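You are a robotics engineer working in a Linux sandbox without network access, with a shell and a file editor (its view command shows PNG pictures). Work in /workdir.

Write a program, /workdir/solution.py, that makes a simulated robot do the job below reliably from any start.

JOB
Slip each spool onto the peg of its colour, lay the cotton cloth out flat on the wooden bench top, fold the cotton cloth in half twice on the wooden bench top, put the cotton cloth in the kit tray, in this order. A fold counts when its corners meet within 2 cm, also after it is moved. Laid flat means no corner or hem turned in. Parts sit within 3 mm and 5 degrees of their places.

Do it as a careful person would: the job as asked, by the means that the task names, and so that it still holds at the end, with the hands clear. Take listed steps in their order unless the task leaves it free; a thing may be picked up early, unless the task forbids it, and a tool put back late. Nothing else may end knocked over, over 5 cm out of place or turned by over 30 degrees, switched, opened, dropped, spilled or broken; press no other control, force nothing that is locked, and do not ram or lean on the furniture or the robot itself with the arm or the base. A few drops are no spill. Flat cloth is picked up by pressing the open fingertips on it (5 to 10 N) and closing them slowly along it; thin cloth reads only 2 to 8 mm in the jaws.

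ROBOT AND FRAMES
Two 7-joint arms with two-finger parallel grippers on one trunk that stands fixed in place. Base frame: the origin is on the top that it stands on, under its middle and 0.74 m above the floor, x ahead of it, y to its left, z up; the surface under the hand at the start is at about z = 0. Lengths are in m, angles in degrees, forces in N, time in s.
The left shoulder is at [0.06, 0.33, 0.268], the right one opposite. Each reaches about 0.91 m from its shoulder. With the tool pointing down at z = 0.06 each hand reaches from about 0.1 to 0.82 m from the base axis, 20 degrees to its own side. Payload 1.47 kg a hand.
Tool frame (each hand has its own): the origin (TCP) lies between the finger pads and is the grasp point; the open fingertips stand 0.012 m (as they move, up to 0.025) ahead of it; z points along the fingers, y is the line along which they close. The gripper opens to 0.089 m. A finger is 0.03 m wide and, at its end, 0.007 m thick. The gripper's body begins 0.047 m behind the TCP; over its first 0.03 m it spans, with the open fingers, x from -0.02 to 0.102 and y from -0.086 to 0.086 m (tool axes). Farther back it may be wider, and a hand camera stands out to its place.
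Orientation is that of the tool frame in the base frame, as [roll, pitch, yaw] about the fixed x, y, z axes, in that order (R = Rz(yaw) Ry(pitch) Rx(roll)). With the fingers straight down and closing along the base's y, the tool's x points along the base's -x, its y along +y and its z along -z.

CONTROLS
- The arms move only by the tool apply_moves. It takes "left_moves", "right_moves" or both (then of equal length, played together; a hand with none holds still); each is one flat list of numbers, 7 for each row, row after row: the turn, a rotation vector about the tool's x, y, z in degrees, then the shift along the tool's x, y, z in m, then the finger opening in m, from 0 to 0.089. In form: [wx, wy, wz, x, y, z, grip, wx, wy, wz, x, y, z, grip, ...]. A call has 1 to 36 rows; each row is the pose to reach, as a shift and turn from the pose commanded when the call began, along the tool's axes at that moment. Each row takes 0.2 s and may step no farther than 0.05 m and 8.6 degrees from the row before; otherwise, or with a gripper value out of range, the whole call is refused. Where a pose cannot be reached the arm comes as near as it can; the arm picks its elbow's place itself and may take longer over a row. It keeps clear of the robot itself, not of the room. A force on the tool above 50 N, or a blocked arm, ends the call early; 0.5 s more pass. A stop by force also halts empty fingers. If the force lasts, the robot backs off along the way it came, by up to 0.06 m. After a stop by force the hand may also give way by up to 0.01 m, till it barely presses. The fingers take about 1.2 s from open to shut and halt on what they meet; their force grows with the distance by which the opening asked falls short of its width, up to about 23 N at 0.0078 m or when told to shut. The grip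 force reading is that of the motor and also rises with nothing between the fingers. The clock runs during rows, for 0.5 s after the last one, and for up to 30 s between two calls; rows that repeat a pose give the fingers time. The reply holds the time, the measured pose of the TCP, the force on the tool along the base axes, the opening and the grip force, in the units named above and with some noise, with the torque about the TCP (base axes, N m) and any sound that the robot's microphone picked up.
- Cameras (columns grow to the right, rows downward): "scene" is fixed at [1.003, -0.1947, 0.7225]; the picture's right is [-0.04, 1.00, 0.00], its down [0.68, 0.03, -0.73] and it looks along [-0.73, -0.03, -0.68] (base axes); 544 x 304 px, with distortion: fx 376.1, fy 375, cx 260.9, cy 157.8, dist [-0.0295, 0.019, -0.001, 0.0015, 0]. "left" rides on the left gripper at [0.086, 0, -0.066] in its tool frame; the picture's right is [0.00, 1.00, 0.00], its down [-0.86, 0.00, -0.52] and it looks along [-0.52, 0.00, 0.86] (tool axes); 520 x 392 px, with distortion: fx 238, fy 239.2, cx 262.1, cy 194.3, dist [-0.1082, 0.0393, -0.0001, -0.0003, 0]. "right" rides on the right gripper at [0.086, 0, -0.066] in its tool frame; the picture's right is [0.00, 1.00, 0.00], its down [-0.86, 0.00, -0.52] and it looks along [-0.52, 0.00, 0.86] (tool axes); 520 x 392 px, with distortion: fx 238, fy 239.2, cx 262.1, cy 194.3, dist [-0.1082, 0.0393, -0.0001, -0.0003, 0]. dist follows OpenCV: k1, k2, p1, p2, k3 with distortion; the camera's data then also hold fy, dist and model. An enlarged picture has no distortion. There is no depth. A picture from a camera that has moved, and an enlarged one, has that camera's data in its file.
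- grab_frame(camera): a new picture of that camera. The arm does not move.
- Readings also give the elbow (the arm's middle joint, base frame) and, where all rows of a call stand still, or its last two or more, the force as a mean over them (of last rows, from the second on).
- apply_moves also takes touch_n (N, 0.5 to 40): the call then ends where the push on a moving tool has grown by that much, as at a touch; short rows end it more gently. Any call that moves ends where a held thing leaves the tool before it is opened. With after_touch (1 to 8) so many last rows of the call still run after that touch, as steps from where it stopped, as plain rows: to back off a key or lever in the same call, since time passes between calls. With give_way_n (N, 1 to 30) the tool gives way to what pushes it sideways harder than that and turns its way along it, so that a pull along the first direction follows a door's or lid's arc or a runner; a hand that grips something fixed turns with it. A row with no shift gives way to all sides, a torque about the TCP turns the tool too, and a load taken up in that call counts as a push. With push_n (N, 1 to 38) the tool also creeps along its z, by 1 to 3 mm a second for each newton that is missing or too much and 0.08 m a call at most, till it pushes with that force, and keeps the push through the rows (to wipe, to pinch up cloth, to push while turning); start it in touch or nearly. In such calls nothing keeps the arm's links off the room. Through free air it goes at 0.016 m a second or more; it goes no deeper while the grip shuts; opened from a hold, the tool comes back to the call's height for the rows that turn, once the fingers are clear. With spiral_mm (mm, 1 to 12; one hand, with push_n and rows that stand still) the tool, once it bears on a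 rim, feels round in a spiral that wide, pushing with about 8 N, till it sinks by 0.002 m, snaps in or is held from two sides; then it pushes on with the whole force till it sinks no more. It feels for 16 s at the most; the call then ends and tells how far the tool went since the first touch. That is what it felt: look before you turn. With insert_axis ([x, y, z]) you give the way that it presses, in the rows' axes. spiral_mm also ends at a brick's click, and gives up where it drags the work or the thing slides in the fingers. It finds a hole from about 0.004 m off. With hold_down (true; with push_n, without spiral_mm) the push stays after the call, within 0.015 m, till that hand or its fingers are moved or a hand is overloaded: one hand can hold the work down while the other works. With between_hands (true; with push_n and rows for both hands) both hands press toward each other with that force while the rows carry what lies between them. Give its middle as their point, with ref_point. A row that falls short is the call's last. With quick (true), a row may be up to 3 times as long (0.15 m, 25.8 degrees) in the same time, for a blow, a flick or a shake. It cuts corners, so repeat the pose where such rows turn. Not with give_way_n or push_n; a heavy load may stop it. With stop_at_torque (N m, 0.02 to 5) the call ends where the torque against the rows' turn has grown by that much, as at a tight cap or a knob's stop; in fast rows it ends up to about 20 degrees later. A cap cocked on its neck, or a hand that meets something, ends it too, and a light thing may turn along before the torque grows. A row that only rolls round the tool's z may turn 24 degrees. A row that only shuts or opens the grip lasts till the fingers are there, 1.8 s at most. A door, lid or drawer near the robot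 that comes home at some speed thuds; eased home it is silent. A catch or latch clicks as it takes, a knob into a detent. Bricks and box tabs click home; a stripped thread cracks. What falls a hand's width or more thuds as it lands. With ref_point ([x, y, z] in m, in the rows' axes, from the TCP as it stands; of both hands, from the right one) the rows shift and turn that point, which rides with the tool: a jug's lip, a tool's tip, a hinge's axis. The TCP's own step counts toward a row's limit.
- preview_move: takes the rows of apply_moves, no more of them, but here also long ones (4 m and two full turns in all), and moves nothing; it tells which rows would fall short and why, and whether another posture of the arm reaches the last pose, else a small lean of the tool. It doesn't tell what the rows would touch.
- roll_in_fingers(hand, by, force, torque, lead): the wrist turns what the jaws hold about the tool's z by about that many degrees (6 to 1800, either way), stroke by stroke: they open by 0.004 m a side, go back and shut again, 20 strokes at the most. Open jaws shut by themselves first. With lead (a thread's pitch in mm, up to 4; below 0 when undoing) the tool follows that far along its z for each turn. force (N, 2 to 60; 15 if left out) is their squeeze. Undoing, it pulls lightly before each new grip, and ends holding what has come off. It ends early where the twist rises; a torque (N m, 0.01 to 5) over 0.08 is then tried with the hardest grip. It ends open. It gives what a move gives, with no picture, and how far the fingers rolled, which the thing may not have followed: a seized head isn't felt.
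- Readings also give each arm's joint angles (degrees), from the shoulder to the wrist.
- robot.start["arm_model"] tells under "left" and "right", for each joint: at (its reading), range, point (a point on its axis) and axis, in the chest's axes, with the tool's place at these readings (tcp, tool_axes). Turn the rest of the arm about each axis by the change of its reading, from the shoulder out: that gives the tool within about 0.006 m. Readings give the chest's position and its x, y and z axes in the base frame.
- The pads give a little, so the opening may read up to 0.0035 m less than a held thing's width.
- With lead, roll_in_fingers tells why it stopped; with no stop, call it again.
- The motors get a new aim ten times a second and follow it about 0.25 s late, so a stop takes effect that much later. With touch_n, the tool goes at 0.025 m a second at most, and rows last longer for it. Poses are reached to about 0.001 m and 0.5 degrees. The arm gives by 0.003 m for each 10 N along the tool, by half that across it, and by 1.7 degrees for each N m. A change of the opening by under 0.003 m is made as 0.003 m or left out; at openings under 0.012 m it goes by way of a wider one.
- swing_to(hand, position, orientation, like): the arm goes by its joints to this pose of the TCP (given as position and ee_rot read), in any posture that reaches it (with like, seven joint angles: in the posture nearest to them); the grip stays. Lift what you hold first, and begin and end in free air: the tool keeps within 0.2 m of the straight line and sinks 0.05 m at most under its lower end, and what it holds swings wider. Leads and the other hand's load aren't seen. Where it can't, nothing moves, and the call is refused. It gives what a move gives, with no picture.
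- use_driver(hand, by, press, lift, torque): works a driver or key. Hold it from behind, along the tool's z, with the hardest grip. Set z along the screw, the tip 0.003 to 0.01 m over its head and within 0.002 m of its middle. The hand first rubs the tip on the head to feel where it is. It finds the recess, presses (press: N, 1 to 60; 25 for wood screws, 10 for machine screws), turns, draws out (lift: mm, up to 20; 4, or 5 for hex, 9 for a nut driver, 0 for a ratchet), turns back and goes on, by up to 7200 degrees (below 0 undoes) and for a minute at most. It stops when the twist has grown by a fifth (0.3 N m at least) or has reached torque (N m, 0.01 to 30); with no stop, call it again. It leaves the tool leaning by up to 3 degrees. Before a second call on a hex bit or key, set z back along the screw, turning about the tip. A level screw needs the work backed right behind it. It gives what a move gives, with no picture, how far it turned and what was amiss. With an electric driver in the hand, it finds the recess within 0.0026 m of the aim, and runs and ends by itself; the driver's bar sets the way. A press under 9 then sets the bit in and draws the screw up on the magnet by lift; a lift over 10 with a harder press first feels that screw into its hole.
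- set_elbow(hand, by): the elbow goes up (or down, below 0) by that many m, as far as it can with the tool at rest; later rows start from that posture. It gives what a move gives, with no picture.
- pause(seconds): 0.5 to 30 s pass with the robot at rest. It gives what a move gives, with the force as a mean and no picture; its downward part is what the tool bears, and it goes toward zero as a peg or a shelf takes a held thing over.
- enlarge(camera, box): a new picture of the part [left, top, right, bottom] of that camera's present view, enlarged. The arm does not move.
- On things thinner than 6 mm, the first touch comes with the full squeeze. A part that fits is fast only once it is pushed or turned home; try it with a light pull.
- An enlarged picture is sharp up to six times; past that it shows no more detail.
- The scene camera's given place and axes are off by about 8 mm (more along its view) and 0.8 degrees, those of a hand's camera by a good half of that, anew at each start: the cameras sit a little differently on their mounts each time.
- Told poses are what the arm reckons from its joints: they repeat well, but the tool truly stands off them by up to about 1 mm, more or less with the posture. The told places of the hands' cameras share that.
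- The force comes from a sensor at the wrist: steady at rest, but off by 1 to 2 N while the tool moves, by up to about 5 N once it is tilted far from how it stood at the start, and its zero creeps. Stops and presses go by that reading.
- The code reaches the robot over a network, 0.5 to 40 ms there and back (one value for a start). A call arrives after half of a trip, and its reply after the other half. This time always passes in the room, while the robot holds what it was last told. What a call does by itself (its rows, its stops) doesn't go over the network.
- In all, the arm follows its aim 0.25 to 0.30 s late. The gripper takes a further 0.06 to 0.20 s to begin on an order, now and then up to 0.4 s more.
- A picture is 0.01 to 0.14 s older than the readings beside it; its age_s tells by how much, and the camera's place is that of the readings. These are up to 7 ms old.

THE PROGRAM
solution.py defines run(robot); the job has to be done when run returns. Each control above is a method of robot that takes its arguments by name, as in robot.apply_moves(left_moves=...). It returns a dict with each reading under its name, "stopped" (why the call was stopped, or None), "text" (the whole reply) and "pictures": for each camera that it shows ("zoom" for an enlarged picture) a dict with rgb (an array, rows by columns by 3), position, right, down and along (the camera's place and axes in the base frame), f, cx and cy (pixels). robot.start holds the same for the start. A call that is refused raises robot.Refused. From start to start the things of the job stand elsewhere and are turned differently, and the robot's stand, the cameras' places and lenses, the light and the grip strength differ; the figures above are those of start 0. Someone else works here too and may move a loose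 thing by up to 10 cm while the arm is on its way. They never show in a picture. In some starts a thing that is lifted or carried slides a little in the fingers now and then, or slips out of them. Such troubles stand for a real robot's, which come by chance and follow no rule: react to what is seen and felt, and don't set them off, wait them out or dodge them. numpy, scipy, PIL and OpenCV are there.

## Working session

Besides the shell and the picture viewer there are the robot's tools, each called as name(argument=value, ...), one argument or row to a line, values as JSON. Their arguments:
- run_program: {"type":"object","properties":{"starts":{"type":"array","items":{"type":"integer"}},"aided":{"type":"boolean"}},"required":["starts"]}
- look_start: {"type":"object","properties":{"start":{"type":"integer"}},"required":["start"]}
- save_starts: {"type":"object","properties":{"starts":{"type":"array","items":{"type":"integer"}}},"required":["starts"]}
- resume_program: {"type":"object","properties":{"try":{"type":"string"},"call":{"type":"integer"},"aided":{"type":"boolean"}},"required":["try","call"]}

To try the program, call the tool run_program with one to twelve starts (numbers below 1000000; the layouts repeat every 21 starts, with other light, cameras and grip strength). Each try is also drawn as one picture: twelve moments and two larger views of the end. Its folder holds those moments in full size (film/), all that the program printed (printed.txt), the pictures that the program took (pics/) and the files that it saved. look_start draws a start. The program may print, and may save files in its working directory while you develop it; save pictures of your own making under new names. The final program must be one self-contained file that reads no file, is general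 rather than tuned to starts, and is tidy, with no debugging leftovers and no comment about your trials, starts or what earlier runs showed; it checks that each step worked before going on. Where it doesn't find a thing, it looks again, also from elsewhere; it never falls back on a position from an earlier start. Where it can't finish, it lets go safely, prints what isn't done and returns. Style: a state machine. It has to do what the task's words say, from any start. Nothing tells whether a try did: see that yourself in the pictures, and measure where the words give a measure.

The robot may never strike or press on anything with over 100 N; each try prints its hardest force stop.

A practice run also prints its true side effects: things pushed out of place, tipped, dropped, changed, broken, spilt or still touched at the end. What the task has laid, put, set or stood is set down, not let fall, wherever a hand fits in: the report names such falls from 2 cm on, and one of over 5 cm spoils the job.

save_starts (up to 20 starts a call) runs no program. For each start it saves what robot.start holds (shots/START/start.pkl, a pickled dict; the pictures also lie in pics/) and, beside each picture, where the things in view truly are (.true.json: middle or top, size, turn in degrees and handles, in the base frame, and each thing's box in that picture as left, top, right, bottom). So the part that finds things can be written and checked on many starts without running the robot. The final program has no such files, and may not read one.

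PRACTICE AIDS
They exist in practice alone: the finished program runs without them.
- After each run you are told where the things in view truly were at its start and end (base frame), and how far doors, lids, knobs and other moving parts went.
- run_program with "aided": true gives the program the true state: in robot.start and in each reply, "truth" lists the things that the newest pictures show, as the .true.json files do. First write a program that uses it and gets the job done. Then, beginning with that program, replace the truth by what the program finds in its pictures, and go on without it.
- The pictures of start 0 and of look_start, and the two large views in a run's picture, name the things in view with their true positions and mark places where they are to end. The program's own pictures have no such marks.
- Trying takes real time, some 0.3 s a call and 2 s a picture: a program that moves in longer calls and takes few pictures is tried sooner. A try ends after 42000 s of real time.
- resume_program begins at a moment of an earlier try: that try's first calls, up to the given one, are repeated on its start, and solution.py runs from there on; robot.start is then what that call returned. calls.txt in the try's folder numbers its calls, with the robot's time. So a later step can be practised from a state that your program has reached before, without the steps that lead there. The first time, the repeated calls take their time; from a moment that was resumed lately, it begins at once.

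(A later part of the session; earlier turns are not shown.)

```bash
cd /workdir && cat src/h_folds.py
```

```text
# ---------------------------------------------------------------- folding and stowing

def ends_of(corners):
    """The rear and the front corners of a rectangle, each as a dict by hand."""
    pairs = min((np.roll(corners, k, axis=0) for k in range(4)), key=lambda c: unit(c[0] + c[1] - c[2] - c[3])[0]).reshape(2, 2, 2)
    return [dict(zip(('right', 'left'), sorted(pair, key=lambda corner: corner[1]))) for pair in pairs]


def sideways(tips, z, heading=90, tilt=52, roll=0, toe=0, **more):
    """Waypoints for tilted hands that point at each other, `heading` running from the right one to the left one.

    Without roll, one finger of each lies above the other, and the cameras are on the side where the held cloth trails.
    Tilt and toe may be given for each hand.
    """
    ways = {}
    for h, tilt, toe in zip(HANDS, np.broadcast_to(tilt, 2), np.broadcast_to(toe, 2)):
        yaw, lean = heading - 90 - SIDE[h] * (roll + toe), tilt * towards(heading - 90 - SIDE[h] * (90 + toe))
        ways[h] = dict(p=[*tips[h], z] - finger_reach(0) * tool_axes(yaw, *lean)[:, 2], yaw=yaw, lean=lean, **more)
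    return ways


def held(span, setting, **more):
    """Waypoints for hands that hold an edge of the cloth between them: its middle, its heading, the roll, two tilts and two toes."""
    x, y, z, heading, roll, *angles = setting
    tips = {h: [x, y] + SIDE[h] * towards(heading) * span / 2 for h in HANDS}
    return sideways(tips, z, heading, angles[:2], roll, angles[2:], grip=0.0, **more)


class Brink:
    """Layers of cloth stay in register if they are clamped by their faces, so their end is slid out over the bench's front edge."""
    FINGER_LINE = 0.021
    DEEP = 0.022
    TOE = 6
    JAWS, JAMMED = 0.08, 0.006

    def __init__(self, rig, place, fingers):
        self.rig, self.place, self.fingers = rig, place, fingers
        self.sides = dict.fromkeys(HANDS, 0.0)

    def stick_out(self, corner):
        return corner[0] - self.rig.front

    @staticmethod
    def wanted(length):
        """How far a cloth folded to this length is to stick out. Of four layers, the shortest ends further back than of two."""
        return 0.025 if length > 0.75 * SIZE else 0.028

    def ends(self, corners, length):
        """The rear and front corners of a cloth of about this length. Those that droop over the edge are placed as if they did not."""
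        rear, front = ends_of(corners)
        for h in HANDS:
            seen = dist(front[h], rear[h])
            if self.stick_out(front[h]) < 0.003:
                self.sides[h] = seen
            known = self.sides[h] if abs(self.sides[h] - length) < 0.02 else length + 0.002
            front[h] = rear[h] + unit(front[h] - rear[h]) * max(seen, known)
        return rear, front

    def ready(self, rear, front, tries):
        """Whether both corners stick out far enough, and not too far. An end that stays slanted is accepted after a few tries."""
        errors = [self.stick_out(front[h]) - self.wanted(dist(front[h], rear[h])) for h in HANDS]
        return min(errors) > -0.005 - 0.001 * tries and max(errors) < 0.007 + 0.005 * tries

    def ideal(self, lane, length):
        """The rear and front corners of a cloth folded to this length, with its end sticking out."""
        x = self.rig.front + self.wanted(length)
        return [{h: np.array([x - back, lane + SIDE[h] * SIZE / 4]) for h in HANDS} for back in (length, 0)]

    def bring(self, rear, front):
        """Slides the folded cloth till its front end sticks out evenly."""
        end, length = middle_of(front), dist(middle_of(front), middle_of(rear))
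        run = unit(end - middle_of(rear) + length * perp(unit(front['right'] - front['left'])))
        out, inset = self.stick_out(end), max(0.065, self.stick_out(end) + 0.035)
        spot = end - inset * run
        slant = abs((front['left'] - front['right']) @ run)
        shift = self.wanted(length) + max(slant / 2 - 0.003, 0) - out + inset * (run[0] - 1)
        for hand, yaw in itertools.product(HANDS[::-1], (180, 90, 270)):
            way = dict(tip=[*spot, 0.012], yaw=yaw + bearing(run), lean=(0, 0), grip=OPEN)
            if self.fingers.slide({hand: way}, {hand: [dict(by=[shift, 0, 0], yaw=yaw, step=0.006, rows=4)]}):
                self.place.cloth_at = self.place.cloth_at + [shift, 0]
                return
        raise Trouble('the end of the cloth is out of reach')

    def tips(self, front):
        return {h: np.array([self.rig.front + self.FINGER_LINE, front[h][1] - SIDE[h] * self.DEEP]) for h in HANDS}

    def stages(self, front):
        """The waypoints for clamping these corners: hover, slip the fingers over them, shut.

        The fingers go in further at first, so that the lower ones rise straight up and unbend a corner that droops.
        """
        def at(out, aside, z, grip=self.JAWS, **more):
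            return sideways({h: tip + [out, SIDE[h] * aside] for h, tip in self.tips(front).items()}, z, toe=self.TOE, grip=grip, **more)

        enter = in_turn(at(0.015, 0.035, -0.01), at(0.003, 0.028, -0.01, step=0.01), at(0.003, -0.022, -0.01, step=0.013))
        return at(0.025, 0.04, 0.073), enter, in_turn(at(0, 0, 0.003, 0.03, rows=6), at(0, 0, 0.003, 0.0))

    def clamp(self, front, *stages):
        """Clamps these corners, if the stages can follow. Returns whether it did."""
        rig = self.rig
        hover, enter, shut = self.stages(front)
        if not rig.reach(hover, enter, shut, *stages):
            return False
        try:
            rig.go(enter, touch_n=12)
            self.fingers.carry(shut)
            if max(map(rig.width, HANDS)) > self.JAMMED:
                raise Trouble('a corner is doubled up between the fingers')
        except Trouble:
            rig.move({h: [dict(grip=self.JAWS), enter[h][0], hover[h]] for h in HANDS})
            raise
        return True

    def allows(self, front, *stages):
        hover, *more = self.stages(front)
        state = self.rig.stance(hover)
        return bool(state and self.rig.can(*more, *stages, state=state))

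    @staticmethod
    def release(heading, out, up):
        """Opens the fingers and draws the lower ones out from under the cloth."""
        return {h: [dict(grip=0.018), dict(by=[*(out * SIDE[h] * towards(heading)), up], step=0.01), dict(by=[0, 0, 0.065])] for h in HANDS}


class Folding:
    """The two folds."""
    DRAW_DOWN = [(0.235, 0.195, 0), (0.145, 0.168, 0), (0.085, 0.125, 3), (0.015, 0.048, 10), (0, 0.028, 10)]
    TURN_OVER = [(0.003, 0.012), (0.06, 0.024), (0.2, 0.065), (0.35, 0.114), (0.5, 0.162),
                 (0.56, 0.162), (0.7, 0.117), (0.82, 0.079), (0.94, 0.04), (1, 0.0195)]

    def __init__(self, rig, place, fingers, brink):
        self.rig, self.place, self.fingers, self.brink = rig, place, fingers, brink

    def first(self, corners):
        """Pinches the cloth up along its middle line and draws the hanging halves onto the bench, to lie square to its front edge.

        If it can be done, the front half goes underneath: its corners curl downwards and so do not catch on the bench.
        """
        rig, fingers = self.rig, self.fingers
        middles = (corners + np.roll(corners, 1, axis=0)) / 2
        lines = sorted(((middles[k], middles[k - 2]) for k in range(4)), key=lambda ends: (ends[0] - ends[1]) @ [1, -2])
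        lanes = list(itertools.islice(filter(self.workable, self.place.lanes(SIZE + 0.012, SIZE / 4 + 0.01)), 3))
        off = both(dict(grip=0.02), dict(by=[0, 0.035, 0.008], rows=3), dict(z=0.12, lean=(0, 0), ease=True))
        for left, right in lines[:3]:
            across, middle, span = unit(left - right), (left + right) / 2, dist(left, right) - 0.032
            heading = bearing(across) % 360
            stances = fingers.stances({h: fingers.grips(h, middle + SIDE[h] * across * span / 2, heading + 90, 0.045) for h in HANDS})
            for slant, lane, ways in itertools.product((0, 25, 35), lanes, stances):
                centre = np.array([rig.front - 0.012 - SIZE / 2, lane])
                lift, lay = self.draw_down(middle, heading, span - 0.003, {h: ways[h]['yaw'] - heading for h in HANDS}, centre, slant)
                if rig.reach(fingers.hover(ways), fingers.descent(ways), lift, lay, off):
                    fingers.pinch(ways, {h: -0.004 * SIDE[h] * across for h in HANDS})
                    fingers.carry(lift)
                    fingers.carry(lay)
                    rig.move(off)
                    self.place.cloth_at = centre
                    return
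        raise Trouble('there is no way to make the first fold')

    def draw_down(self, middle, heading, span, yaws, centre, slant):
        """One stage that lifts the middle line and turns it square to the front edge, and one that lays the halves down to the left.

        With a slant, the left hand keeps its wrist away from the right arm.
        """
        def at(to_go):
            return centre + [0, SIZE / 4 - 0.01 - to_go]

        start, top = at(self.DRAW_DOWN[0][0]), self.DRAW_DOWN[0][1] + 0.015
        lift = [abreast(middle + (start - middle) * share ** 2, heading + (180 - heading) * share, span, top, yaws, grip=0.0, step=0.028, ease=True)
                for share in np.linspace(0, 1, 2 + int(abs(180 - heading) / 15))]
        lay = [abreast(at(to_go), 180, span, z, yaws, lean=(0, -lean), step=0.022, ease=True, rows=1 if k else 5)
               for k, (to_go, z, lean) in enumerate(self.DRAW_DOWN)]
        for step in lift[1:] + lay[:-2] if slant else ():
            step['left']['lean'] = 0, -slant
        return in_turn(*lift), in_turn(*lay)

    def workable(self, lane):
        """Whether the second fold can be made in this lane, even if the cloth lies a little off."""
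        ends = (self.brink.ideal(lane + off, SIZE + 0.008) for off in (-0.012, 0.012))
        return all(any(self.brink.allows(front, *stages) for stages in self.turn_overs(rear, front)) for rear, front in ends)

    def turn_overs(self, rear, front):
        """Ways to turn the clamped end over onto the rear end and let go of it."""
        brink = self.brink
        first = brink.tips(front)
        last = {h: rear[h] + [brink.stick_out(front[h]) - brink.FINGER_LINE, -SIDE[h] * (brink.DEEP + 0.003)] for h in HANDS}
        for bulge, tilt in itertools.product((12, 0), (48, 42, 36)):
            path = [sideways({h: first[h] + k * (last[h] - first[h]) for h in HANDS}, z, tilt=52 + bulge * np.sin(np.pi * k) + (tilt - 52) * k,
                             roll=180 * k, toe=brink.TOE * (1 - k), grip=0.0, step=0.018) for k, z in self.TURN_OVER]
            yield in_turn(*path), brink.release(90, 0.035, 0.013)

    def dragged(self, corner):
        """How far forward this corner of the lower half has been dragged, as the right hand sees it shortly before landing."""
        return np.clip(rear_edge(self.place.eyes.wide('right'), corner) - corner[0], -0.004, 0.024)

    def second(self, rear, front):
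        for path, release in self.turn_overs(rear, front):
            if self.brink.clamp(front, path, release):
                self.fingers.carry({h: own[:-2] for h, own in path.items()})
                landings = [{h: [dict(way, by=[shift, 0, 0]) for way in own[-2:]] for h, own in path.items()}
                            for shift in (self.dragged(rear['right']), 0)]
                self.fingers.carry(landings[0] if self.rig.can(landings[0], release) else landings[1])
                self.rig.move(release)
                self.place.cloth_at = middle_of(rear) + [SIZE / 4, 0]
                return
        raise Trouble('there is no way to make the second fold')


class Stowing:
    """Turns the folded cloth so that its open end sticks out, clamps all layers there, and lays it in the tray."""
    LIFT = [(0.001, 0.012, 0, 52, Brink.TOE), (0.01, 0.024, 8, 52, Brink.TOE), (0.08, 0.11, 50, 58, 0), (0.15, 0.19, 90, 60, 0)]
    LAY = [(0.19, 0.24), (0.19, 0.18), (0.15, 0.135), (0.1, 0.1), (0.05, 0.065), (0.015, 0.04), (0, 0.025)]
    LAG = 13

    def __init__(self, rig, place, fingers, brink):
        self.rig, self.place, self.fingers, self.brink = rig, place, fingers, brink

    def workable(self, lane):
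        """Whether the cloth can be taken to the tray from this lane, even if it lies a little off."""
        brink = self.brink
        fronts = (brink.ideal(lane + off, SIZE / 2)[1] for off in (-0.01, 0.01))
        return all(brink.allows(front) and any(brink.allows(front, *stages) for stages in self.journeys(front)) for front in fronts)

    def turn_round(self, rear, front):
        rig, centre = self.rig, (middle_of(rear) + middle_of(front)) / 2
        askew = bearing(middle_of(front) - middle_of(rear))
        for lane in filter(self.workable, self.place.lanes(SIZE / 2 + 0.012, SIZE / 4 + 0.01, centre[1])[:10]):
            pivot = np.array([rig.front - 0.155, self.place.lanes(0.29, 0.13, lane)[0]])
            end = np.array([rig.front - SIZE / 4 - 0.005, lane])
            for hand, sense in itertools.product(HANDS[::-1], (1, -1)):
                yaw = 90 * round(rig.arm[hand].azimuth(pivot) / 90) + 180 - 90 * sense
                way = dict(tip=[*centre, 0.014], yaw=yaw + askew, lean=(0, 0), grip=OPEN)
                path = [dict(by=[*(pivot - centre), 0], yaw=yaw, step=0.009), *(dict(yaw=yaw + sense * (turn + self.LAG), rows=10) for turn in (55, 118, 180)),
                        dict(by=[*(end - pivot), 0], step=0.008)]
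                if self.fingers.slide({hand: way}, {hand: path}):
                    self.place.cloth_at = end
                    return
        raise Trouble('there is no way to turn the folded cloth round')

    def layings(self, span):
        """Ways to lay the hanging cloth in the large compartment, as the first and the last setting of the hands.

        The squarest and most central come first; the later ones leave the right hand more room.
        """
        rig, tray, (run, height) = self.rig, self.place.tray, self.LAY[0]
        square = (bearing(tray.along) - 45) % 90 + 45
        headings = sorted((abs(askew) / 6 + abs(axis + askew - 90) / 30, axis + askew)
                          for axis in (square - 90, square, square + 90) for askew in (0, 8, -8, 15, -15))
        bays = tray.bay + np.array([[0, 0], [0.016, -0.008], [-0.008, -0.018], [0.026, -0.016]])
        for bay, (_, heading), (roll, rolled) in itertools.product(bays, headings[:7], ((140, 180), (90, 0))):
            start, end = (bay + (SIZE / 4 - 0.008 - to_go) * towards(heading - 90 + rolled) for to_go in (run, 0))
            lasts = (np.array([*end, self.LAY[-1][1], heading, rolled, left, right, 0, 0]) for right in (24, 32, 42) for left in (46, 34))
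            for last in itertools.islice((last for last in lasts if rig.stance(held(span, last), spare=0.004)), 4):
                left, right = last[5:7]
                firsts = (np.array([*start, height, heading, roll, *angles])
                          for angles in ((left, right, 0, 0), (left, 50, 0, 20), (left, 40, 0, -25), (left, 55, 0, -45), (60, 50, 30, 20)))
                for first in itertools.islice((first for first in firsts if rig.stance(held(span, first), spare=0.01)), 2):
                    yield first, last

    def journeys(self, front):
        """Ways to carry the clamped cloth to the tray, lay it down and let go of it."""
        tips, (run, height) = self.brink.tips(front), self.LAY[0]
        (x, y), span = middle_of(tips), dist(*tips.values()) - 0.006
        lift = [[x - back, y, z, 90, roll, tilt, tilt, toe, toe] for back, z, roll, tilt, toe in self.LIFT]
        for first, last in self.layings(span):
            top = np.array([*lift[-1][:2], height, 90, first[4], 52, 52, 0, 0])
            over = [top + np.r_[[k] * 5, [min(2 * k, 1)] * 4] * (first - top) for k in np.linspace(0, 1, 5)]
            lay = [np.insert(np.delete(last + to_go / run * (first - last), 2), 2, z) for to_go, z in self.LAY]
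            yield (in_turn(*(held(span, setting, step=0.021) for setting in lift + over)),
                   in_turn(*(held(span, setting, step=0.016, rows=1 if k else 6) for k, setting in enumerate(lay))),
                   self.brink.release(last[3], 0.027, 0.027))

    def stow(self, front):
        for journey, lay, release in self.journeys(front):
            if self.brink.clamp(front, journey, lay, release):
                self.fingers.carry(journey)
                self.place.cloth_at = self.place.tray.bay
                self.fingers.carry(lay)
                self.rig.move(release)
                return
        raise Trouble('there is no way to carry the cloth to the tray')
```

```bash
cd /workdir && cat src/i_job.py; cat dev/hooks.py
```

```text
# ---------------------------------------------------------------- the state machine

class Job:
    """Each state is a method that returns the name of the next state; a step with the cloth returns nothing and is followed by 'inspect'."""
    LIMITS = dict(survey=3, mount_spools=12, feel_edge=6, inspect=160, spread=45, haul=40, smooth=12, fold_once=8, bring_out=24,
                  fold_twice=8, turn_round=6, stow=6, finish=2)
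    SHAPES = dict(spread=((0.34, 0.38), (0.342, 0.38), 0.014), flat=((0.342, 0.38), (0.342, 0.38), 0.009),
                  strip=((0.165, 0.186), (0.34, 0.372), 0.02), packet=((0.16, 0.19), (0.16, 0.192), 0.02),
                  stowed=((0.13, 0.195), (0.155, 0.205), 0.025))
    PATIENCE = 8

    def __init__(self, robot):
        self.rig = Rig(robot)
        self.place = Workplace(self.rig)
        self.fingers = Fingers(self.rig, self.place)
        self.spreading, self.brink = (part(self.rig, self.place, self.fingers) for part in (Spreading, Brink))
        self.folding, self.stowing = (part(self.rig, self.place, self.fingers, self.brink) for part in (Folding, Stowing))
        self.visits = collections.Counter()
        self.cloth = self.corners = self.ends = None
        self.form, self.failures, self.steps = 'spread', 0, []
        self.done = dict.fromkeys(('spools on their pegs', 'cloth folded twice', 'cloth in the tray'), False)

    def survey(self):
        self.place.survey(aside=0.03 * (self.visits['survey'] - 1))
        return 'mount_spools'

    def mount_spools(self):
        view = self.place.see_tray(wide=self.visits['mount_spools'] > 3)
        tray, spools = self.place.tray, Spools(self.rig, self.place)
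        empty = [colour for colour in tray.colours if colour not in tray.filled]
        self.done['spools on their pegs'] = not empty
        if not empty:
            return 'feel_edge'
        if not tray.loose:
            spools.stand_up(view, empty[0])
        while tray.loose:
            spools.mount(tray.loose.pop(0))
        return 'mount_spools'

    def feel_edge(self):
        self.place.feel_front()
        return 'inspect'

    def inspect(self):
        """Looks at the cloth, checks that it has the form that the step before was to give it, and picks the next step."""
        self.cloth = self.place.see_cloth(0.17 if self.form in ('packet', 'stowed') else 0.25, 0 if self.spreading.laid else None)
        self.place.mind_tray()
        tray, folded = self.place.tray, self.form not in ('spread', 'flat')
        overhangs, inside = self.cloth.outline[:, 0].max() > self.rig.front - 0.003, tray.holds(self.cloth.outline)
        if self.form == 'packet' and tray.distance(self.cloth.centre) < 0.04:
            self.form = 'stowed'
        self.corners = self.cloth.rectangle(*self.SHAPES[self.form], droop=0.02 * (overhangs and folded))
        if self.corners is None or self.failures >= 3 or self.form == 'stowed' and not inside:
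            if folded:
                self.spreading.expect_layers()
            self.form, self.corners = 'spread', None
        self.done.update({'cloth folded twice': self.form in ('packet', 'stowed'), 'cloth in the tray': inside})
        if self.form == 'stowed':
            return 'finish'
        return self.after_folding() if self.form in ('strip', 'packet') else self.before_folding(overhangs)

    def before_folding(self, overhangs):
        if overhangs and self.failures < 2 and self.steps[-2:] != ['haul'] * 2 and max(self.spreading.hauls(self.cloth).values()) > -0.03:
            return 'haul'
        return 'spread' if self.corners is None else 'fold_once' if self.form == 'flat' else 'smooth'

    def after_folding(self):
        self.ends = self.brink.ends(self.corners, SIZE if self.form == 'strip' else SIZE / 2)
        if self.steps[-1] == 'fold_twice':
            return 'turn_round'
        if not self.brink.ready(*self.ends, tries=self.steps[-2:].count('bring_out')):
            return 'bring_out'
        return 'fold_twice' if self.form == 'strip' else 'stow'

    def spread(self):
        self.spreading.spread(self.cloth, skip=self.failures % 3)

    def haul(self):
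        self.spreading.haul(self.cloth)

    def smooth(self):
        self.spreading.smooth(self.corners)
        self.form = 'flat'

    def fold_once(self):
        self.folding.first(self.corners)
        self.form = 'strip'

    def bring_out(self):
        self.brink.bring(*self.ends)

    def fold_twice(self):
        self.folding.second(*self.ends)
        self.form = 'packet'

    def turn_round(self):
        self.stowing.turn_round(*self.ends)

    def stow(self):
        self.stowing.stow(self.ends[1])

    def finish(self):
        self.rig.reach({hand: self.place.parked(hand) for hand in HANDS})
        return 'end'

    def recover(self, state):
        """Lets go of what is held, and returns the state to go on with."""
        early = state in ('survey', 'mount_spools', 'feel_edge')
        with contextlib.suppress(Trouble):
            if early:
                self.rig.rise(HANDS, 0.13)
            else:
                self.failures += 1
                self.fingers.let_go(self.spreading.home())
        return state if early or state == 'finish' else 'inspect'

    def run(self):
        state = 'survey'
        while self.visits[state] < self.LIMITS.get(state, 0) and self.failures < self.PATIENCE:
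            self.visits[state] += 1
            try:
                following = getattr(self, state)()
                if following is None:
                    self.steps.append(state)
                    self.failures = 0
                state = following or 'inspect'
            except Trouble as trouble:
                print(f'{state}: {trouble}')
                state = self.recover(state)
        missing = [part for part, done in self.done.items() if not done]
        print('Not done: ' + ', '.join(missing) if missing else 'The job is done.')


def run(robot):
    Job(robot).run()


# ---- development hooks (not part of the final program)
import os, pickle, time, traceback
START = int(os.getcwd().split('start')[-1].split('_')[0])
_LOG = open('log.txt', 'w')
def log(*a): print(' '.join(map(str, a)).replace('np.float64', '').replace('np.', ''), file=_LOG, flush=True)
def print(*a, **k):
    import builtins
    builtins.print(*a, **(k or dict(file=_LOG, flush=True)))
def mm(x): return np.round(np.asarray(x, float) * 1000).astype(int).tolist()
class Dev: t = 0; n = 0; truth = None; t0 = time.time(); tag = ''; job = None; why = None; cloth = None
def tcloth(): return Dev.cloth
def tspread():
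    c = np.array(Dev.cloth['own_corners']); d = sorted(dist(a, b) for i, a in enumerate(c) for b in c[:i]); return mm([d[1], d[-1]])
def show(tag=''):
    c = tcloth()
    if c: log('TRUE', tag, 'call', Dev.n, mm(c['own_corners']), 'open', c['lies_open'], 'top', c['top_z'], 'spread', tspread())
_call = Rig.call
def _logged(self, control, **kw):
    r = _call(self, control, **kw)
    Dev.n += 1
    if r.get('truth'):
        Dev.truth = r['truth']; Dev.cloth = next((t for t in Dev.truth if 'cloth' in t['name'] and 'own_corners' in t), Dev.cloth)
    if 'left_position' in r and not r.get('pictures'):
        opt = ' '.join(f'{k}={v}' for k, v in kw.items() if k not in ('left_moves', 'right_moves', 'like', 'position', 'orientation', 'hand', 'insert_axis'))
        Dev.t = r['time_s']
        for h in HANDS:
            if h + '_moves' in kw or kw.get('hand') == h:
                log(f"  [{Dev.n}] t={r['time_s']} {h[0]}{' swing' * (control == 'swing_to')} p={self.position(h).round(4).tolist()} o={[round(x) for x in self.pose(h)[3:6]]} F={r[h+'_force']} w={self.width(h)} gf={r[h+'_gripper_force']} j={[round(x) for x in self.joints(h)]} {opt} {'STOP '+r['stopped'][:110] if r['stopped'] else ''}")
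        if 'spiral_mm' in kw: log('   TEXT', r.get('text', '')[-300:].replace('\n', ' '))
    return r
Rig.call = _logged
_view = Eyes._view
def _view2(self, hand, picture):
    v = _view(self, hand, picture)
    if type(self.rig.robot).__name__ != 'Fake' or os.environ.get('KEEP'):
        pickle.dump(dict(pic=picture, cam=hand, truth=Dev.truth, wood=v.wood, fix=self.fix[hand], r={k: x for k, x in self.rig.now.items() if k not in ('pictures', 'truth', 'text', 'arm_model')}), open(f"k{Dev.n:03d}_{Dev.tag}_{hand}.pkl", 'wb'))
    return v
Eyes._view = _view2
def explain(rig,balls):
    R=Arm.RADII; out={}
    D=spatial.distance.cdist(balls['left'],balls['right'])-R[:,None]-R; out['arms%s'%(tuple(int(i) for i in np.unravel_index(D.argmin(),D.shape)),)]=D.min()
    out['rack']=(np.linalg.norm(np.maximum(balls['right'][:,:2]-[rig.RACK_FRONT,rig.right_edge-0.015],0),axis=1)-R).min()
    for h,own in balls.items():
        h=h[0]; out[h+'wall']=(own[:,0]-R).min()-rig.REAR_LIMIT
        out[h+'bench']=(np.linalg.norm(np.maximum(own[Arm.PALM,::2]-[rig.front,0],0),axis=1)-R[Arm.PALM]).min()
        out[h+'sway']=rig.ELBOW_SWAY-abs((own[5,:2]-own[2,:2])@perp(unit(own[11,:2]-own[2,:2])))
        D=spatial.distance.cdist(own,rig.things[:,:3])-R[:,None]-rig.things[:,3]; i,j=np.unravel_index(D.argmin(),D.shape); out[f"{h}{i}{'pole' if j<len(Rig.POLE) else 'spool' if j>=len(rig.things)-4 else 'rim'}"]=D.min()
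        out[h+'self']=(np.linalg.norm(own[Arm.HAND,None]-own[:3],axis=2)-R[Arm.HAND,None]-R[:3]).min()+0.015
    k=min(out,key=out.get); return f'{k}{out[k]*1000:.0f}'
class Lazy:
    def __init__(s, *a): s.a = a
    def __repr__(s): return explain(*s.a)
_inv, _gap = Arm.inverse, Rig.gap
def _inv2(self, q, position, rot, **k):
    r = _inv(self, q, position, rot, **k)
    if r is None: Dev.why = f'IK{self.hand[0]}{mm(position)}{np.round(q).astype(int).tolist()}'.replace(' ', '')
    return r
def _gap2(self, balls):
    v = _gap(self, balls)
    if v < 0:
        Dev.why = Lazy(self, dict(balls))
    return v
Arm.inverse, Rig.gap = _inv2, _gap2
def _state(name):
    f = getattr(Job, name)
    def g(self):
        Dev.job = self; Dev.tag = name + (str(dict(spread=0, flat=0, strip=1).get(self.form, 2)) if name == 'inspect' else ''); c0 = time.process_time()
        log('STATE', name, 't', Dev.t, 'real', round(time.time() - Dev.t0))
        if name in globals().get('STOP_AT', ()) or time.time() - Dev.t0 > globals().get('MAX_REAL', 5400): return 'end'
        try:
            r = f(self)
        except Trouble as e:
            log('TROUBLE', e, [f'{x.name}:{x.lineno}' for x in traceback.extract_tb(e.__traceback__)[1:]], Dev.why); show('trouble'); raise
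        except Exception:
            log('CRASH', traceback.format_exc()); raise
        if name == 'survey':
            p = self.place; log('SURVEY', 'front', mm(self.rig.front), 'right', mm(self.rig.right_edge), 'tray', mm(p.tray.centre), 'cloth', mm(p.cloth_at), {h: (mm(x[:3]), np.degrees(x[3:]).round(2).tolist()) for h, x in p.eyes.fix.items()})
        if name == 'mount_spools': log('SPOOLS', [(mm(t['centre']), t['tilt']) for t in Dev.truth or [] if 'spool' in t['name']], 'filled', self.place.tray.filled, 'pegs', mm(list(self.place.tray.pegs.values())))
        if name == 'feel_edge': log('FRONT', round(self.rig.front, 4))
        if name == 'inspect':
            c = self.cloth; fr = c.frame()
            log('SEEN', Dev.tag, 'area', round(c.area / SIZE ** 2, 3), 'cut', int(c.cut.sum()), fr and ('corners', mm(fr[0]), 'sides', mm(np.linalg.norm(fr[0] - np.roll(fr[0], 1, 0), axis=1)), 'gaps', mm(fr[1])), '->', r); show(Dev.tag)
        if time.process_time() - c0 > 5: log('  cpu', round(time.process_time() - c0))
        return r
    setattr(Job, name, g)
for _n in Job.LIMITS: _state(_n)
def _trace(cls, name, say):
    f = getattr(cls, name)
    def g(self, *a, **k):
        try: r = f(self, *a, **k)
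        except Trouble: log(name.upper(), 'failed', say(self, None, *a, **k)); raise
        log(name.upper(), say(self, r, *a, **k)); return r
    setattr(cls, name, g)
_w = lambda s: [(s.rig.width(h), s.rig.now[h + '_gripper_force']) for h in HANDS]
_trace(Fingers, 'pinch', lambda s, r, ways, d: ({h: (mm(w['tip'][:2]), round(w['yaw']), np.round(w['lean']).tolist()) for h, w in ways.items()}, _w(s)))
_trace(Spreading, 'lay_by', lambda s, r, facing, ends: (r, facing, [(mm(ends[h].place), getattr(Dev, 'worths', {}).get(id(ends[h]), 0)) for h in HANDS], mm(s.place.cloth_at) if r else str(Dev.why)))
_trace(Spreading, 'draw', lambda s, r, c, f, t: (r, mm(c.place), round(c.clean, 2), mm(t)))
_trace(Brink, 'clamp', lambda s, r, front, *a: (r, {h: mm(x) for h, x in front.items()}, _w(s)) if r is not False else (r, Dev.why))
_trace(Folding, 'first', lambda s, r, *a: mm(s.place.cloth_at))
_trace(Stowing, 'stow', lambda s, r, *a: (mm(s.place.tray.bay), round(bearing(s.place.tray.along)), s.rig.pose('left')[3:6].round().tolist()))
_trace(Spools, 'slip_on', lambda s, r, peg, tilt: (r, np.round(peg * 1000, 1).tolist(), tilt, round(s.height(), 4)))
_share = hanging_depth
def hanging_depth(view, left, right):
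    v = _share(view, left, right); log('HANG', round(v, 3), 'span', mm(dist(left, right))); show('hang')
    pickle.dump(dict(pic=view.picture, cam='scene', truth=Dev.truth, wood=view.wood, tips=(left, right), r={}), open(f'k{Dev.n:03d}_hang_scene.pkl', 'wb')); return v
_choices = Spreading.choices
def _choices2(self, cloth):
    r = _choices(self, cloth); Dev.worths = {}
    for k, (w, a, b) in enumerate(r): Dev.worths[id(a)] = Dev.worths[id(b)] = f"{'fresh' if a.jaws < 0.045 else '#'}{k}:{w:.1f}"
    log('CHOICES', 'stale', self.stale, [(round(float(w), 1), mm(a.place), mm(b.place)) for w, a, b in r[:4]]); return r
Spreading.choices = _choices2
_trace(Spools, 'stand_up', lambda s, r, view, colour: (colour, [(mm(t['centre']), t['tilt'], t['yaw']) for t in Dev.truth or [] if 'spool' in t['name']]))
_trace(Spools, 'take_toppled', lambda s, r, spot, axis: (r, mm(spot), round(axis), s.rig.pose(s.hand)[3:6].round().tolist(), [(mm(t['centre']), t['tilt'], t['yaw']) for t in Dev.truth or [] if 'spool' in t['name'] and t['tilt'] > 5]))
_carry = Fingers.carry
def _carry2(self, ways):
    _carry(self, ways)
    if Dev.tag in ('fold_twice', 'stow') and len(ways['left']) == 2 and max(map(self.rig.width, HANDS)) > 0.005 and type(self.rig.robot).__name__ != 'Fake':
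        self.place.eyes.wide(max(HANDS, key=self.rig.width))
Fingers.carry = _carry2
_trace(Fingers, 'stroke', lambda s, r, corners, centre, pull=0.0: (r, {h: mm(c) for h, c in corners.items()}, 'pull', mm(pull), '' if r else Dev.why))
def _dragged(self, corner, f=Folding.dragged):
    r = f(self, corner); log('DRAGGED', mm(corner), round(float(r) * 1000, 1)); show('k=.82'); return r
Folding.dragged = _dragged
_carry_b = Fingers.carry
def _carry3(self, ways):
    _carry_b(self, ways)
    if Dev.tag == 'fold_twice' and len(ways['left']) == 2 and type(self.rig.robot).__name__ != 'Fake':
        self.place.eyes.wide('right'); show('clamp' if 'by' not in ways['left'][0] else 'landed')
Fingers.carry = _carry3
```

```bash
cd /workdir && diff -r /tmp/src_043 src; cat dev/dry.py; cat src/e_bench.py
```

```text
diff -r /tmp/src_043/d_outline.py src/d_outline.py
165,166c165,176
<     dyed = (blue > 1.12 * red) & (blue > 1.06 * green) | (blue > 0.95 * red) & (rgb[..., 1] < 0.8)
<     return step * np.median(closed(dyed, 7).sum(0))
---
>     dyed = closed((blue > 1.12 * red) & (blue > 1.06 * green) | (blue > 0.95 * red) & (rgb[..., 1] < 0.8), 7)
>     blobs = ndimage.label(dyed)[0]
>     cloth = dyed & (blobs == np.bincount(blobs.ravel(), dyed.ravel()).argmax())
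>     return np.median((cloth * (left[2] + step - heights[:, None])).max(0))
> 
> 
> def rear_edge(view, near):
>     """The x of the cloth's rear edge, a little to the left of this corner."""
>     chart = Chart(near + [0.008, 0.02], [0.022, 0.012], 0.001)
>     rgb = view.sample(chart.points, 0.0)[0]
>     covered = (rgb[..., 2] > 1.5 * rgb[..., 0]).mean(0) > 0.4
>     return chart.points[0, covered.argmax(), 0] if covered.any() else near[0]
diff -r /tmp/src_043/g_cloth.py src/g_cloth.py
262,263c262
<         depth = hanging_depth(self.place.eyes.scene(), *(rig.position(h) + fingertips(rig.pose(h)) for h in HANDS))
<         ample = span * depth > 0.65 * SIZE ** 2 or span > 0.32 and self.area > 0.55 * SIZE ** 2
---
>         ample = span * self.depth(span, yaws) > 0.65 * SIZE ** 2 or span > 0.32 and self.area > 0.55 * SIZE ** 2
270a270,285
>     def depth(self, span, yaws):
>         """How far down the held cloth hangs. If the fixed camera sees it edge on, it is first turned towards that camera."""
>         def turned(angle):
>             centre = middle[:2] + [span / 2 * abs(towards(angle)[1]), 0]
>             return abreast(centre, 90 + angle, span - 0.004, 0.375, yaws, lean=(0, 0), step=0.02, ease=True)
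> 
>         rig, view = self.rig, self.place.eyes.scene()
>         middle = middle_of({h: rig.position(h) for h in HANDS})
>         aside = bearing(view.position - middle)
>         for angle in np.copysign((40, 30, 20), aside) if 60 < abs(aside) < 125 else ():
>             if rig.can(turned(angle), turned(0)):
>                 self.fingers.carry(in_turn(turned(angle), dict.fromkeys(HANDS, dict(rows=8))))
>                 view = self.place.eyes.scene()
>                 break
>         return hanging_depth(view, *(rig.position(h) + fingertips(rig.pose(h)) for h in HANDS))
> 
329c344
<         for ends, pull in ((long, 0.0), (short, min((dist(*long) - dist(*short)) / 3, 0.008))):
---
>         for ends, pull in ((long, 0.0), (short, min(0.7 * (dist(*long) - dist(*short)) + 0.002, 0.012))):
diff -r /tmp/src_043/h_folds.py src/h_folds.py
33d32
<     STICK_OUT = 0.025
45a45,49
>     @staticmethod
>     def wanted(length):
>         """How far a cloth folded to this length is to stick out. Of four layers, the shortest ends further back than of two."""
>         return 0.025 if length > 0.75 * SIZE else 0.028
> 
57c61
<     def ready(self, front, tries):
---
>     def ready(self, rear, front, tries):
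59c63,64
<         return all(-0.0075 < self.stick_out(corner) - self.STICK_OUT < 0.0075 + 0.005 * tries for corner in front.values())
---
>         errors = [self.stick_out(front[h]) - self.wanted(dist(front[h], rear[h])) for h in HANDS]
>         return min(errors) > -0.005 - 0.001 * tries and max(errors) < 0.007 + 0.005 * tries
63c68
<         x = self.rig.front + self.STICK_OUT
---
>         x = self.rig.front + self.wanted(length)
68,69c73,74
<         end = middle_of(front)
<         run = unit(end - middle_of(rear) + dist(end, middle_of(rear)) * perp(unit(front['right'] - front['left'])))
---
>         end, length = middle_of(front), dist(middle_of(front), middle_of(rear))
>         run = unit(end - middle_of(rear) + length * perp(unit(front['right'] - front['left'])))
73c78
<         shift = self.STICK_OUT + max(slant / 2 - 0.004, 0) - out + inset * (run[0] - 1)
---
>         shift = self.wanted(length) + max(slant / 2 - 0.003, 0) - out + inset * (run[0] - 1)
92c97
<         enter = in_turn(at(0.015, 0.035, -0.01), at(0, 0.028, -0.01, step=0.01), at(0, -0.022, -0.01, step=0.013))
---
>         enter = in_turn(at(0.015, 0.035, -0.01), at(0.003, 0.028, -0.01, step=0.01), at(0.003, -0.022, -0.01, step=0.013))
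102c107
<             rig.go(enter)
---
>             rig.go(enter, touch_n=12)
191,195c196
<         with contextlib.suppress(Trouble):
<             for seen in Cloth(self.place.eyes.wide('right'), corner, 0.075).corners():
<                 if seen.clean > 0.2 and dist(seen.place, corner) < 0.03:
<                     return np.clip(seen.place[0] - corner[0], 0.0, 0.024)
<         return 0.005
---
>         return np.clip(rear_edge(self.place.eyes.wide('right'), corner) - corner[0], -0.004, 0.024)
diff -r /tmp/src_043/i_job.py src/i_job.py
73c73
<         if not self.brink.ready(self.ends[1], tries=self.steps[-2:].count('bring_out')):
---
>         if not self.brink.ready(*self.ends, tries=self.steps[-2:].count('bring_out')):
import os; os.environ['OMP_NUM_THREADS']=os.environ['OPENBLAS_NUM_THREADS']='1'
import sys,time; sys.path.insert(0,'/workdir/dev')
from fake import *
cv2.setNumThreads(1)
n=int(sys.argv[1]); ns=load(n,'/workdir/dev/try.py'); f=Fake(n,ns); t=time.time(); ns['run'](f); L=open('log.txt').read().splitlines()
short={'survey':'V','mount_spools':'M','feel_edge':'E','inspect':'.','spread':'S','haul':'h','fold_once':'1','bring_out':'b','fold_twice':'2','turn_round':'r','stow':'T','finish':'F','smooth':'m','pat':'p'}
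print(n,''.join(short[l.split()[1]] if l.startswith('STATE') else '!' if l.startswith('TROUBLE') else 'd' if l.startswith('DRAW (True') else '' for l in L),'sim',f.r['time_s'],'cpu',round(time.time()-t),L[-1],*[l[:330] for l in L if l.startswith('TROUBLE')][:1])


# ---------------------------------------------------------------- the workplace

class Workplace:
    """The bench, the tray and the cloth as last seen, and the ways to look at them."""
    SURVEY = [(0.45, 0.4, 0.28, -70, 0), (0.45, 0.28, 0.4, 0, 12), (0.48, 0.18, 0.28, 70, 0), (0.5, 0.16, 0.17, 40, 0)]

    def __init__(self, rig):
        self.rig, self.eyes = rig, Eyes(rig)
        self.tray = self.cloth_at = None

    def tour(self, poses, aside=0.0):
        """Pictures from both hands at each of these mirrored poses. Poses that cannot be reached are tried again after the others."""
        seen = {}
        for pose in poses * 2:
            x, y, z, turn, lean = pose
            ways = {h: dict(p=[x + aside, (y + aside) * SIDE[h], z], yaw=180 + turn * SIDE[h], lean=(lean, 0), grip=OPEN, ease=True) for h in HANDS}
            if pose not in seen and self.rig.reach(ways):
                seen[pose] = {hand: self.eyes.wide(hand) for hand in HANDS}
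        return {hand: [views[hand] for views in seen.values()] for hand in HANDS}

    def survey(self, aside):
        """Finds the tray, the cloth and the edges of the bench, and how the hand cameras sit on their mounts."""
        views = self.tour(self.SURVEY, aside)
        self.tray = self._any_tray(views['left'] + views['right'])
        for hand in HANDS:
            chart = Chart([0.42, 0.3 * SIDE[hand]], [0.3, 0.55], 0.002)
            fix = calibrate(views[hand], chart, self.tray.distance(chart.points) > 0.03)
            if fix is None:
                raise Trouble(f'the {hand} camera sees too little bare wood')
            self.eyes.fix[hand] = fix
            views[hand] = [view.refixed(fix) for view in views[hand]]
        self.rig.front, self.rig.right_edge = bench_edges(views['right'], Chart([0.5, -0.5], [0.25, 0.5], 0.002))
        self.cloth_at = self._any_cloth(views['right'] + views['left'])

    def _any_tray(self, views):
        """The tray from these views, or else from a better look at where they show its coloured discs."""
        def better():
            discs = [point for view in views for point, _ in find_discs(view, view.middle(), 0.35)]
            for turn in (0, 35, -35) if discs else ():
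                yield self.look(np.median(discs, axis=0), 0.3, turn=turn)

        for view in itertools.chain(sorted(views, key=lambda view: -view.position[2])[:4], better()):
            tray = find_tray(view, view.middle(), 0.35, self.tray)
            if tray:
                return tray
        raise Trouble('the tray is not in view')

    def _any_cloth(self, views):
        seen = []
        for view in views:
            with contextlib.suppress(Trouble):
                seen.append(Cloth(view, view.middle(), 0.5))
        if not seen:
            raise Trouble('the cloth is not in view')
        return max(seen, key=lambda cloth: cloth.area).centre

    def feel_front(self):
        """Finds the front edge of the bench exactly, by touching it lightly with shut fingers."""
        rig = self.rig
        above = dict(tip=[rig.front + 0.04, -0.3, 0.06], yaw=180, lean=(6, 0), grip=0.0)
        down = {'right': at_height(above, -0.015, step=0.006)}
        if not self.alone('right', above, down):
            raise Trouble('the front edge is out of reach')
        if rig.move(down, touch_n=4):
            rig.front += 0.035
            raise Trouble('the bench reaches further than expected')
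        touched = rig.move({'right': dict(by=[-0.05, 0, 0], step=0.004)}, touch_n=3)
        x, _, z = rig.position('right')
        rig.go({'right': [dict(by=[0.02, 0, 0]), dict(z=0.1)]})
        expected, rig.front = rig.front, x - z * np.tan(np.radians(6)) - 0.0185
        if not touched or abs(rig.front - expected) > 0.012:
            raise Trouble('the front edge is not where it was expected')

    def room(self, points):
        """How far these points are from the tray, the robot's feet and the right edge of the bench."""
        posts = [np.linalg.norm(points - post, axis=-1) - 0.075 for post in [arm.base for arm in self.rig.arm.values()] + [(0, 0)]]
        return np.min([points[..., 1] - self.rig.right_edge, self.tray.distance(points), *posts], axis=0)

    def lanes(self, depth, half, wanted=-0.06):
        """Values of y at which the bench is free for `half` to each side and for `depth` from its front edge, the best first."""
        lane = Chart([self.rig.front - depth / 2, 0], [depth / 2, half], 0.01).points
        rooms = {y: self.room(lane + [0, y]).min() for y in np.arange(-0.6, 0.1, 0.015)}
        free = [y for y, room in rooms.items() if room > 0.004]
        if not free:
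            raise Trouble('there is no room for the cloth on the bench')
        return sorted(free, key=lambda y: abs(y - wanted) + 2 * max(0.035 - rooms[y], 0))

    def strain(self, hand, point, near, far):
        """How far this point is outside the ring in which the hand works easily."""
        radius = dist(point, self.rig.arm[hand].base)
        return max(near - radius, 0) + max(radius - far, 0)

    def parked(self, hand, azimuth=5):
        heading = SIDE[hand] * azimuth
        return dict(p=[*(self.rig.arm[hand].base + 0.42 * towards(heading)), 0.27], yaw=heading + 180, grip=OPEN)

    def alone(self, hand, way, *stages):
        """Takes one hand to this waypoint and parks the other clear of it and of the stages after it. Returns whether it did."""
        return any(self.rig.reach({hand: way, OTHER[hand]: self.parked(OTHER[hand], azimuth)}, *stages) for azimuth in (5, 30, 55))

    def look(self, centre, half, heading=None, turn=0, hand=None, grip=OPEN):
        """A picture from above of what lies within `half` of this place, square to `heading` if that is given."""
        hands = [hand] if hand else HANDS if centre[1] > 0.05 else HANDS[::-1]
        height = np.clip(half / 0.46, 0.25, 0.53)
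        for hand, shift in itertools.product(hands, (0, 0.04, -0.04, 0.08, -0.08, 0.12, -0.12, 0.16, -0.16, 0.2, -0.2, 0.25, -0.25)):
            yaw = self.rig.arm[hand].azimuth(centre) + 180 + turn
            if heading is not None:
                yaw += (heading - yaw + 45) % 90 - 45
            lean = (np.degrees(np.arctan2(shift, height)) - 17) * towards(yaw)
            tcp = [*(centre - shift * towards(yaw)), height] - tool_axes(yaw, *lean) @ self.eyes.mount[hand].position
            if self.alone(hand, dict(p=tcp, yaw=yaw, lean=lean, grip=grip)):
                return self.eyes.close(hand, centre, half)
        raise Trouble('no place to look from')

    def see_tray(self, hand=None, grip=OPEN, wide=False):
        for half, turn in ((0.3 if wide else 0.2, 0), (0.3, 35), (0.3, -35)):
            view = self.look(self.tray.centre, half, turn=turn, hand=hand, grip=grip)
            tray = find_tray(view, self.tray.centre, half + 0.05, self.tray)
            if tray:
                self.tray = tray
                return view
        raise Trouble('the tray is not in view')

    def mind_tray(self):
        """Keeps the hands clear of the tray and its spools, wherever the parked left hand now sees them."""
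        view = self.eyes.wide('left')
        self.tray = find_tray(view, self.tray.centre, 0.3, self.tray) or self.tray
        self.rig.things = np.vstack([Rig.POLE, self.tray.rim_balls(), self.tray.spool_balls()])

    def see_cloth(self, half=0.25, heading=None):
        """The cloth from above; where a part of it is out of sight, from elsewhere too."""
        seen = []
        for turn in (0, 0, 40, -40):
            try:
                seen.append(Cloth(self.look(self.cloth_at, half, heading, turn), self.cloth_at, half + 0.1))
            except Trouble:
                self.cloth_at, heading = self._any_cloth(sum(self.tour(self.SURVEY[:3]).values(), [])), None
                continue
            self.cloth_at, half, heading = seen[-1].centre, min(half + 0.06, 0.3), None
            if not seen[-1].cut.any():
                return seen[-1]
        if not seen:
            raise Trouble('the cloth is not in view')
        return max(seen, key=lambda cloth: cloth.area)
```

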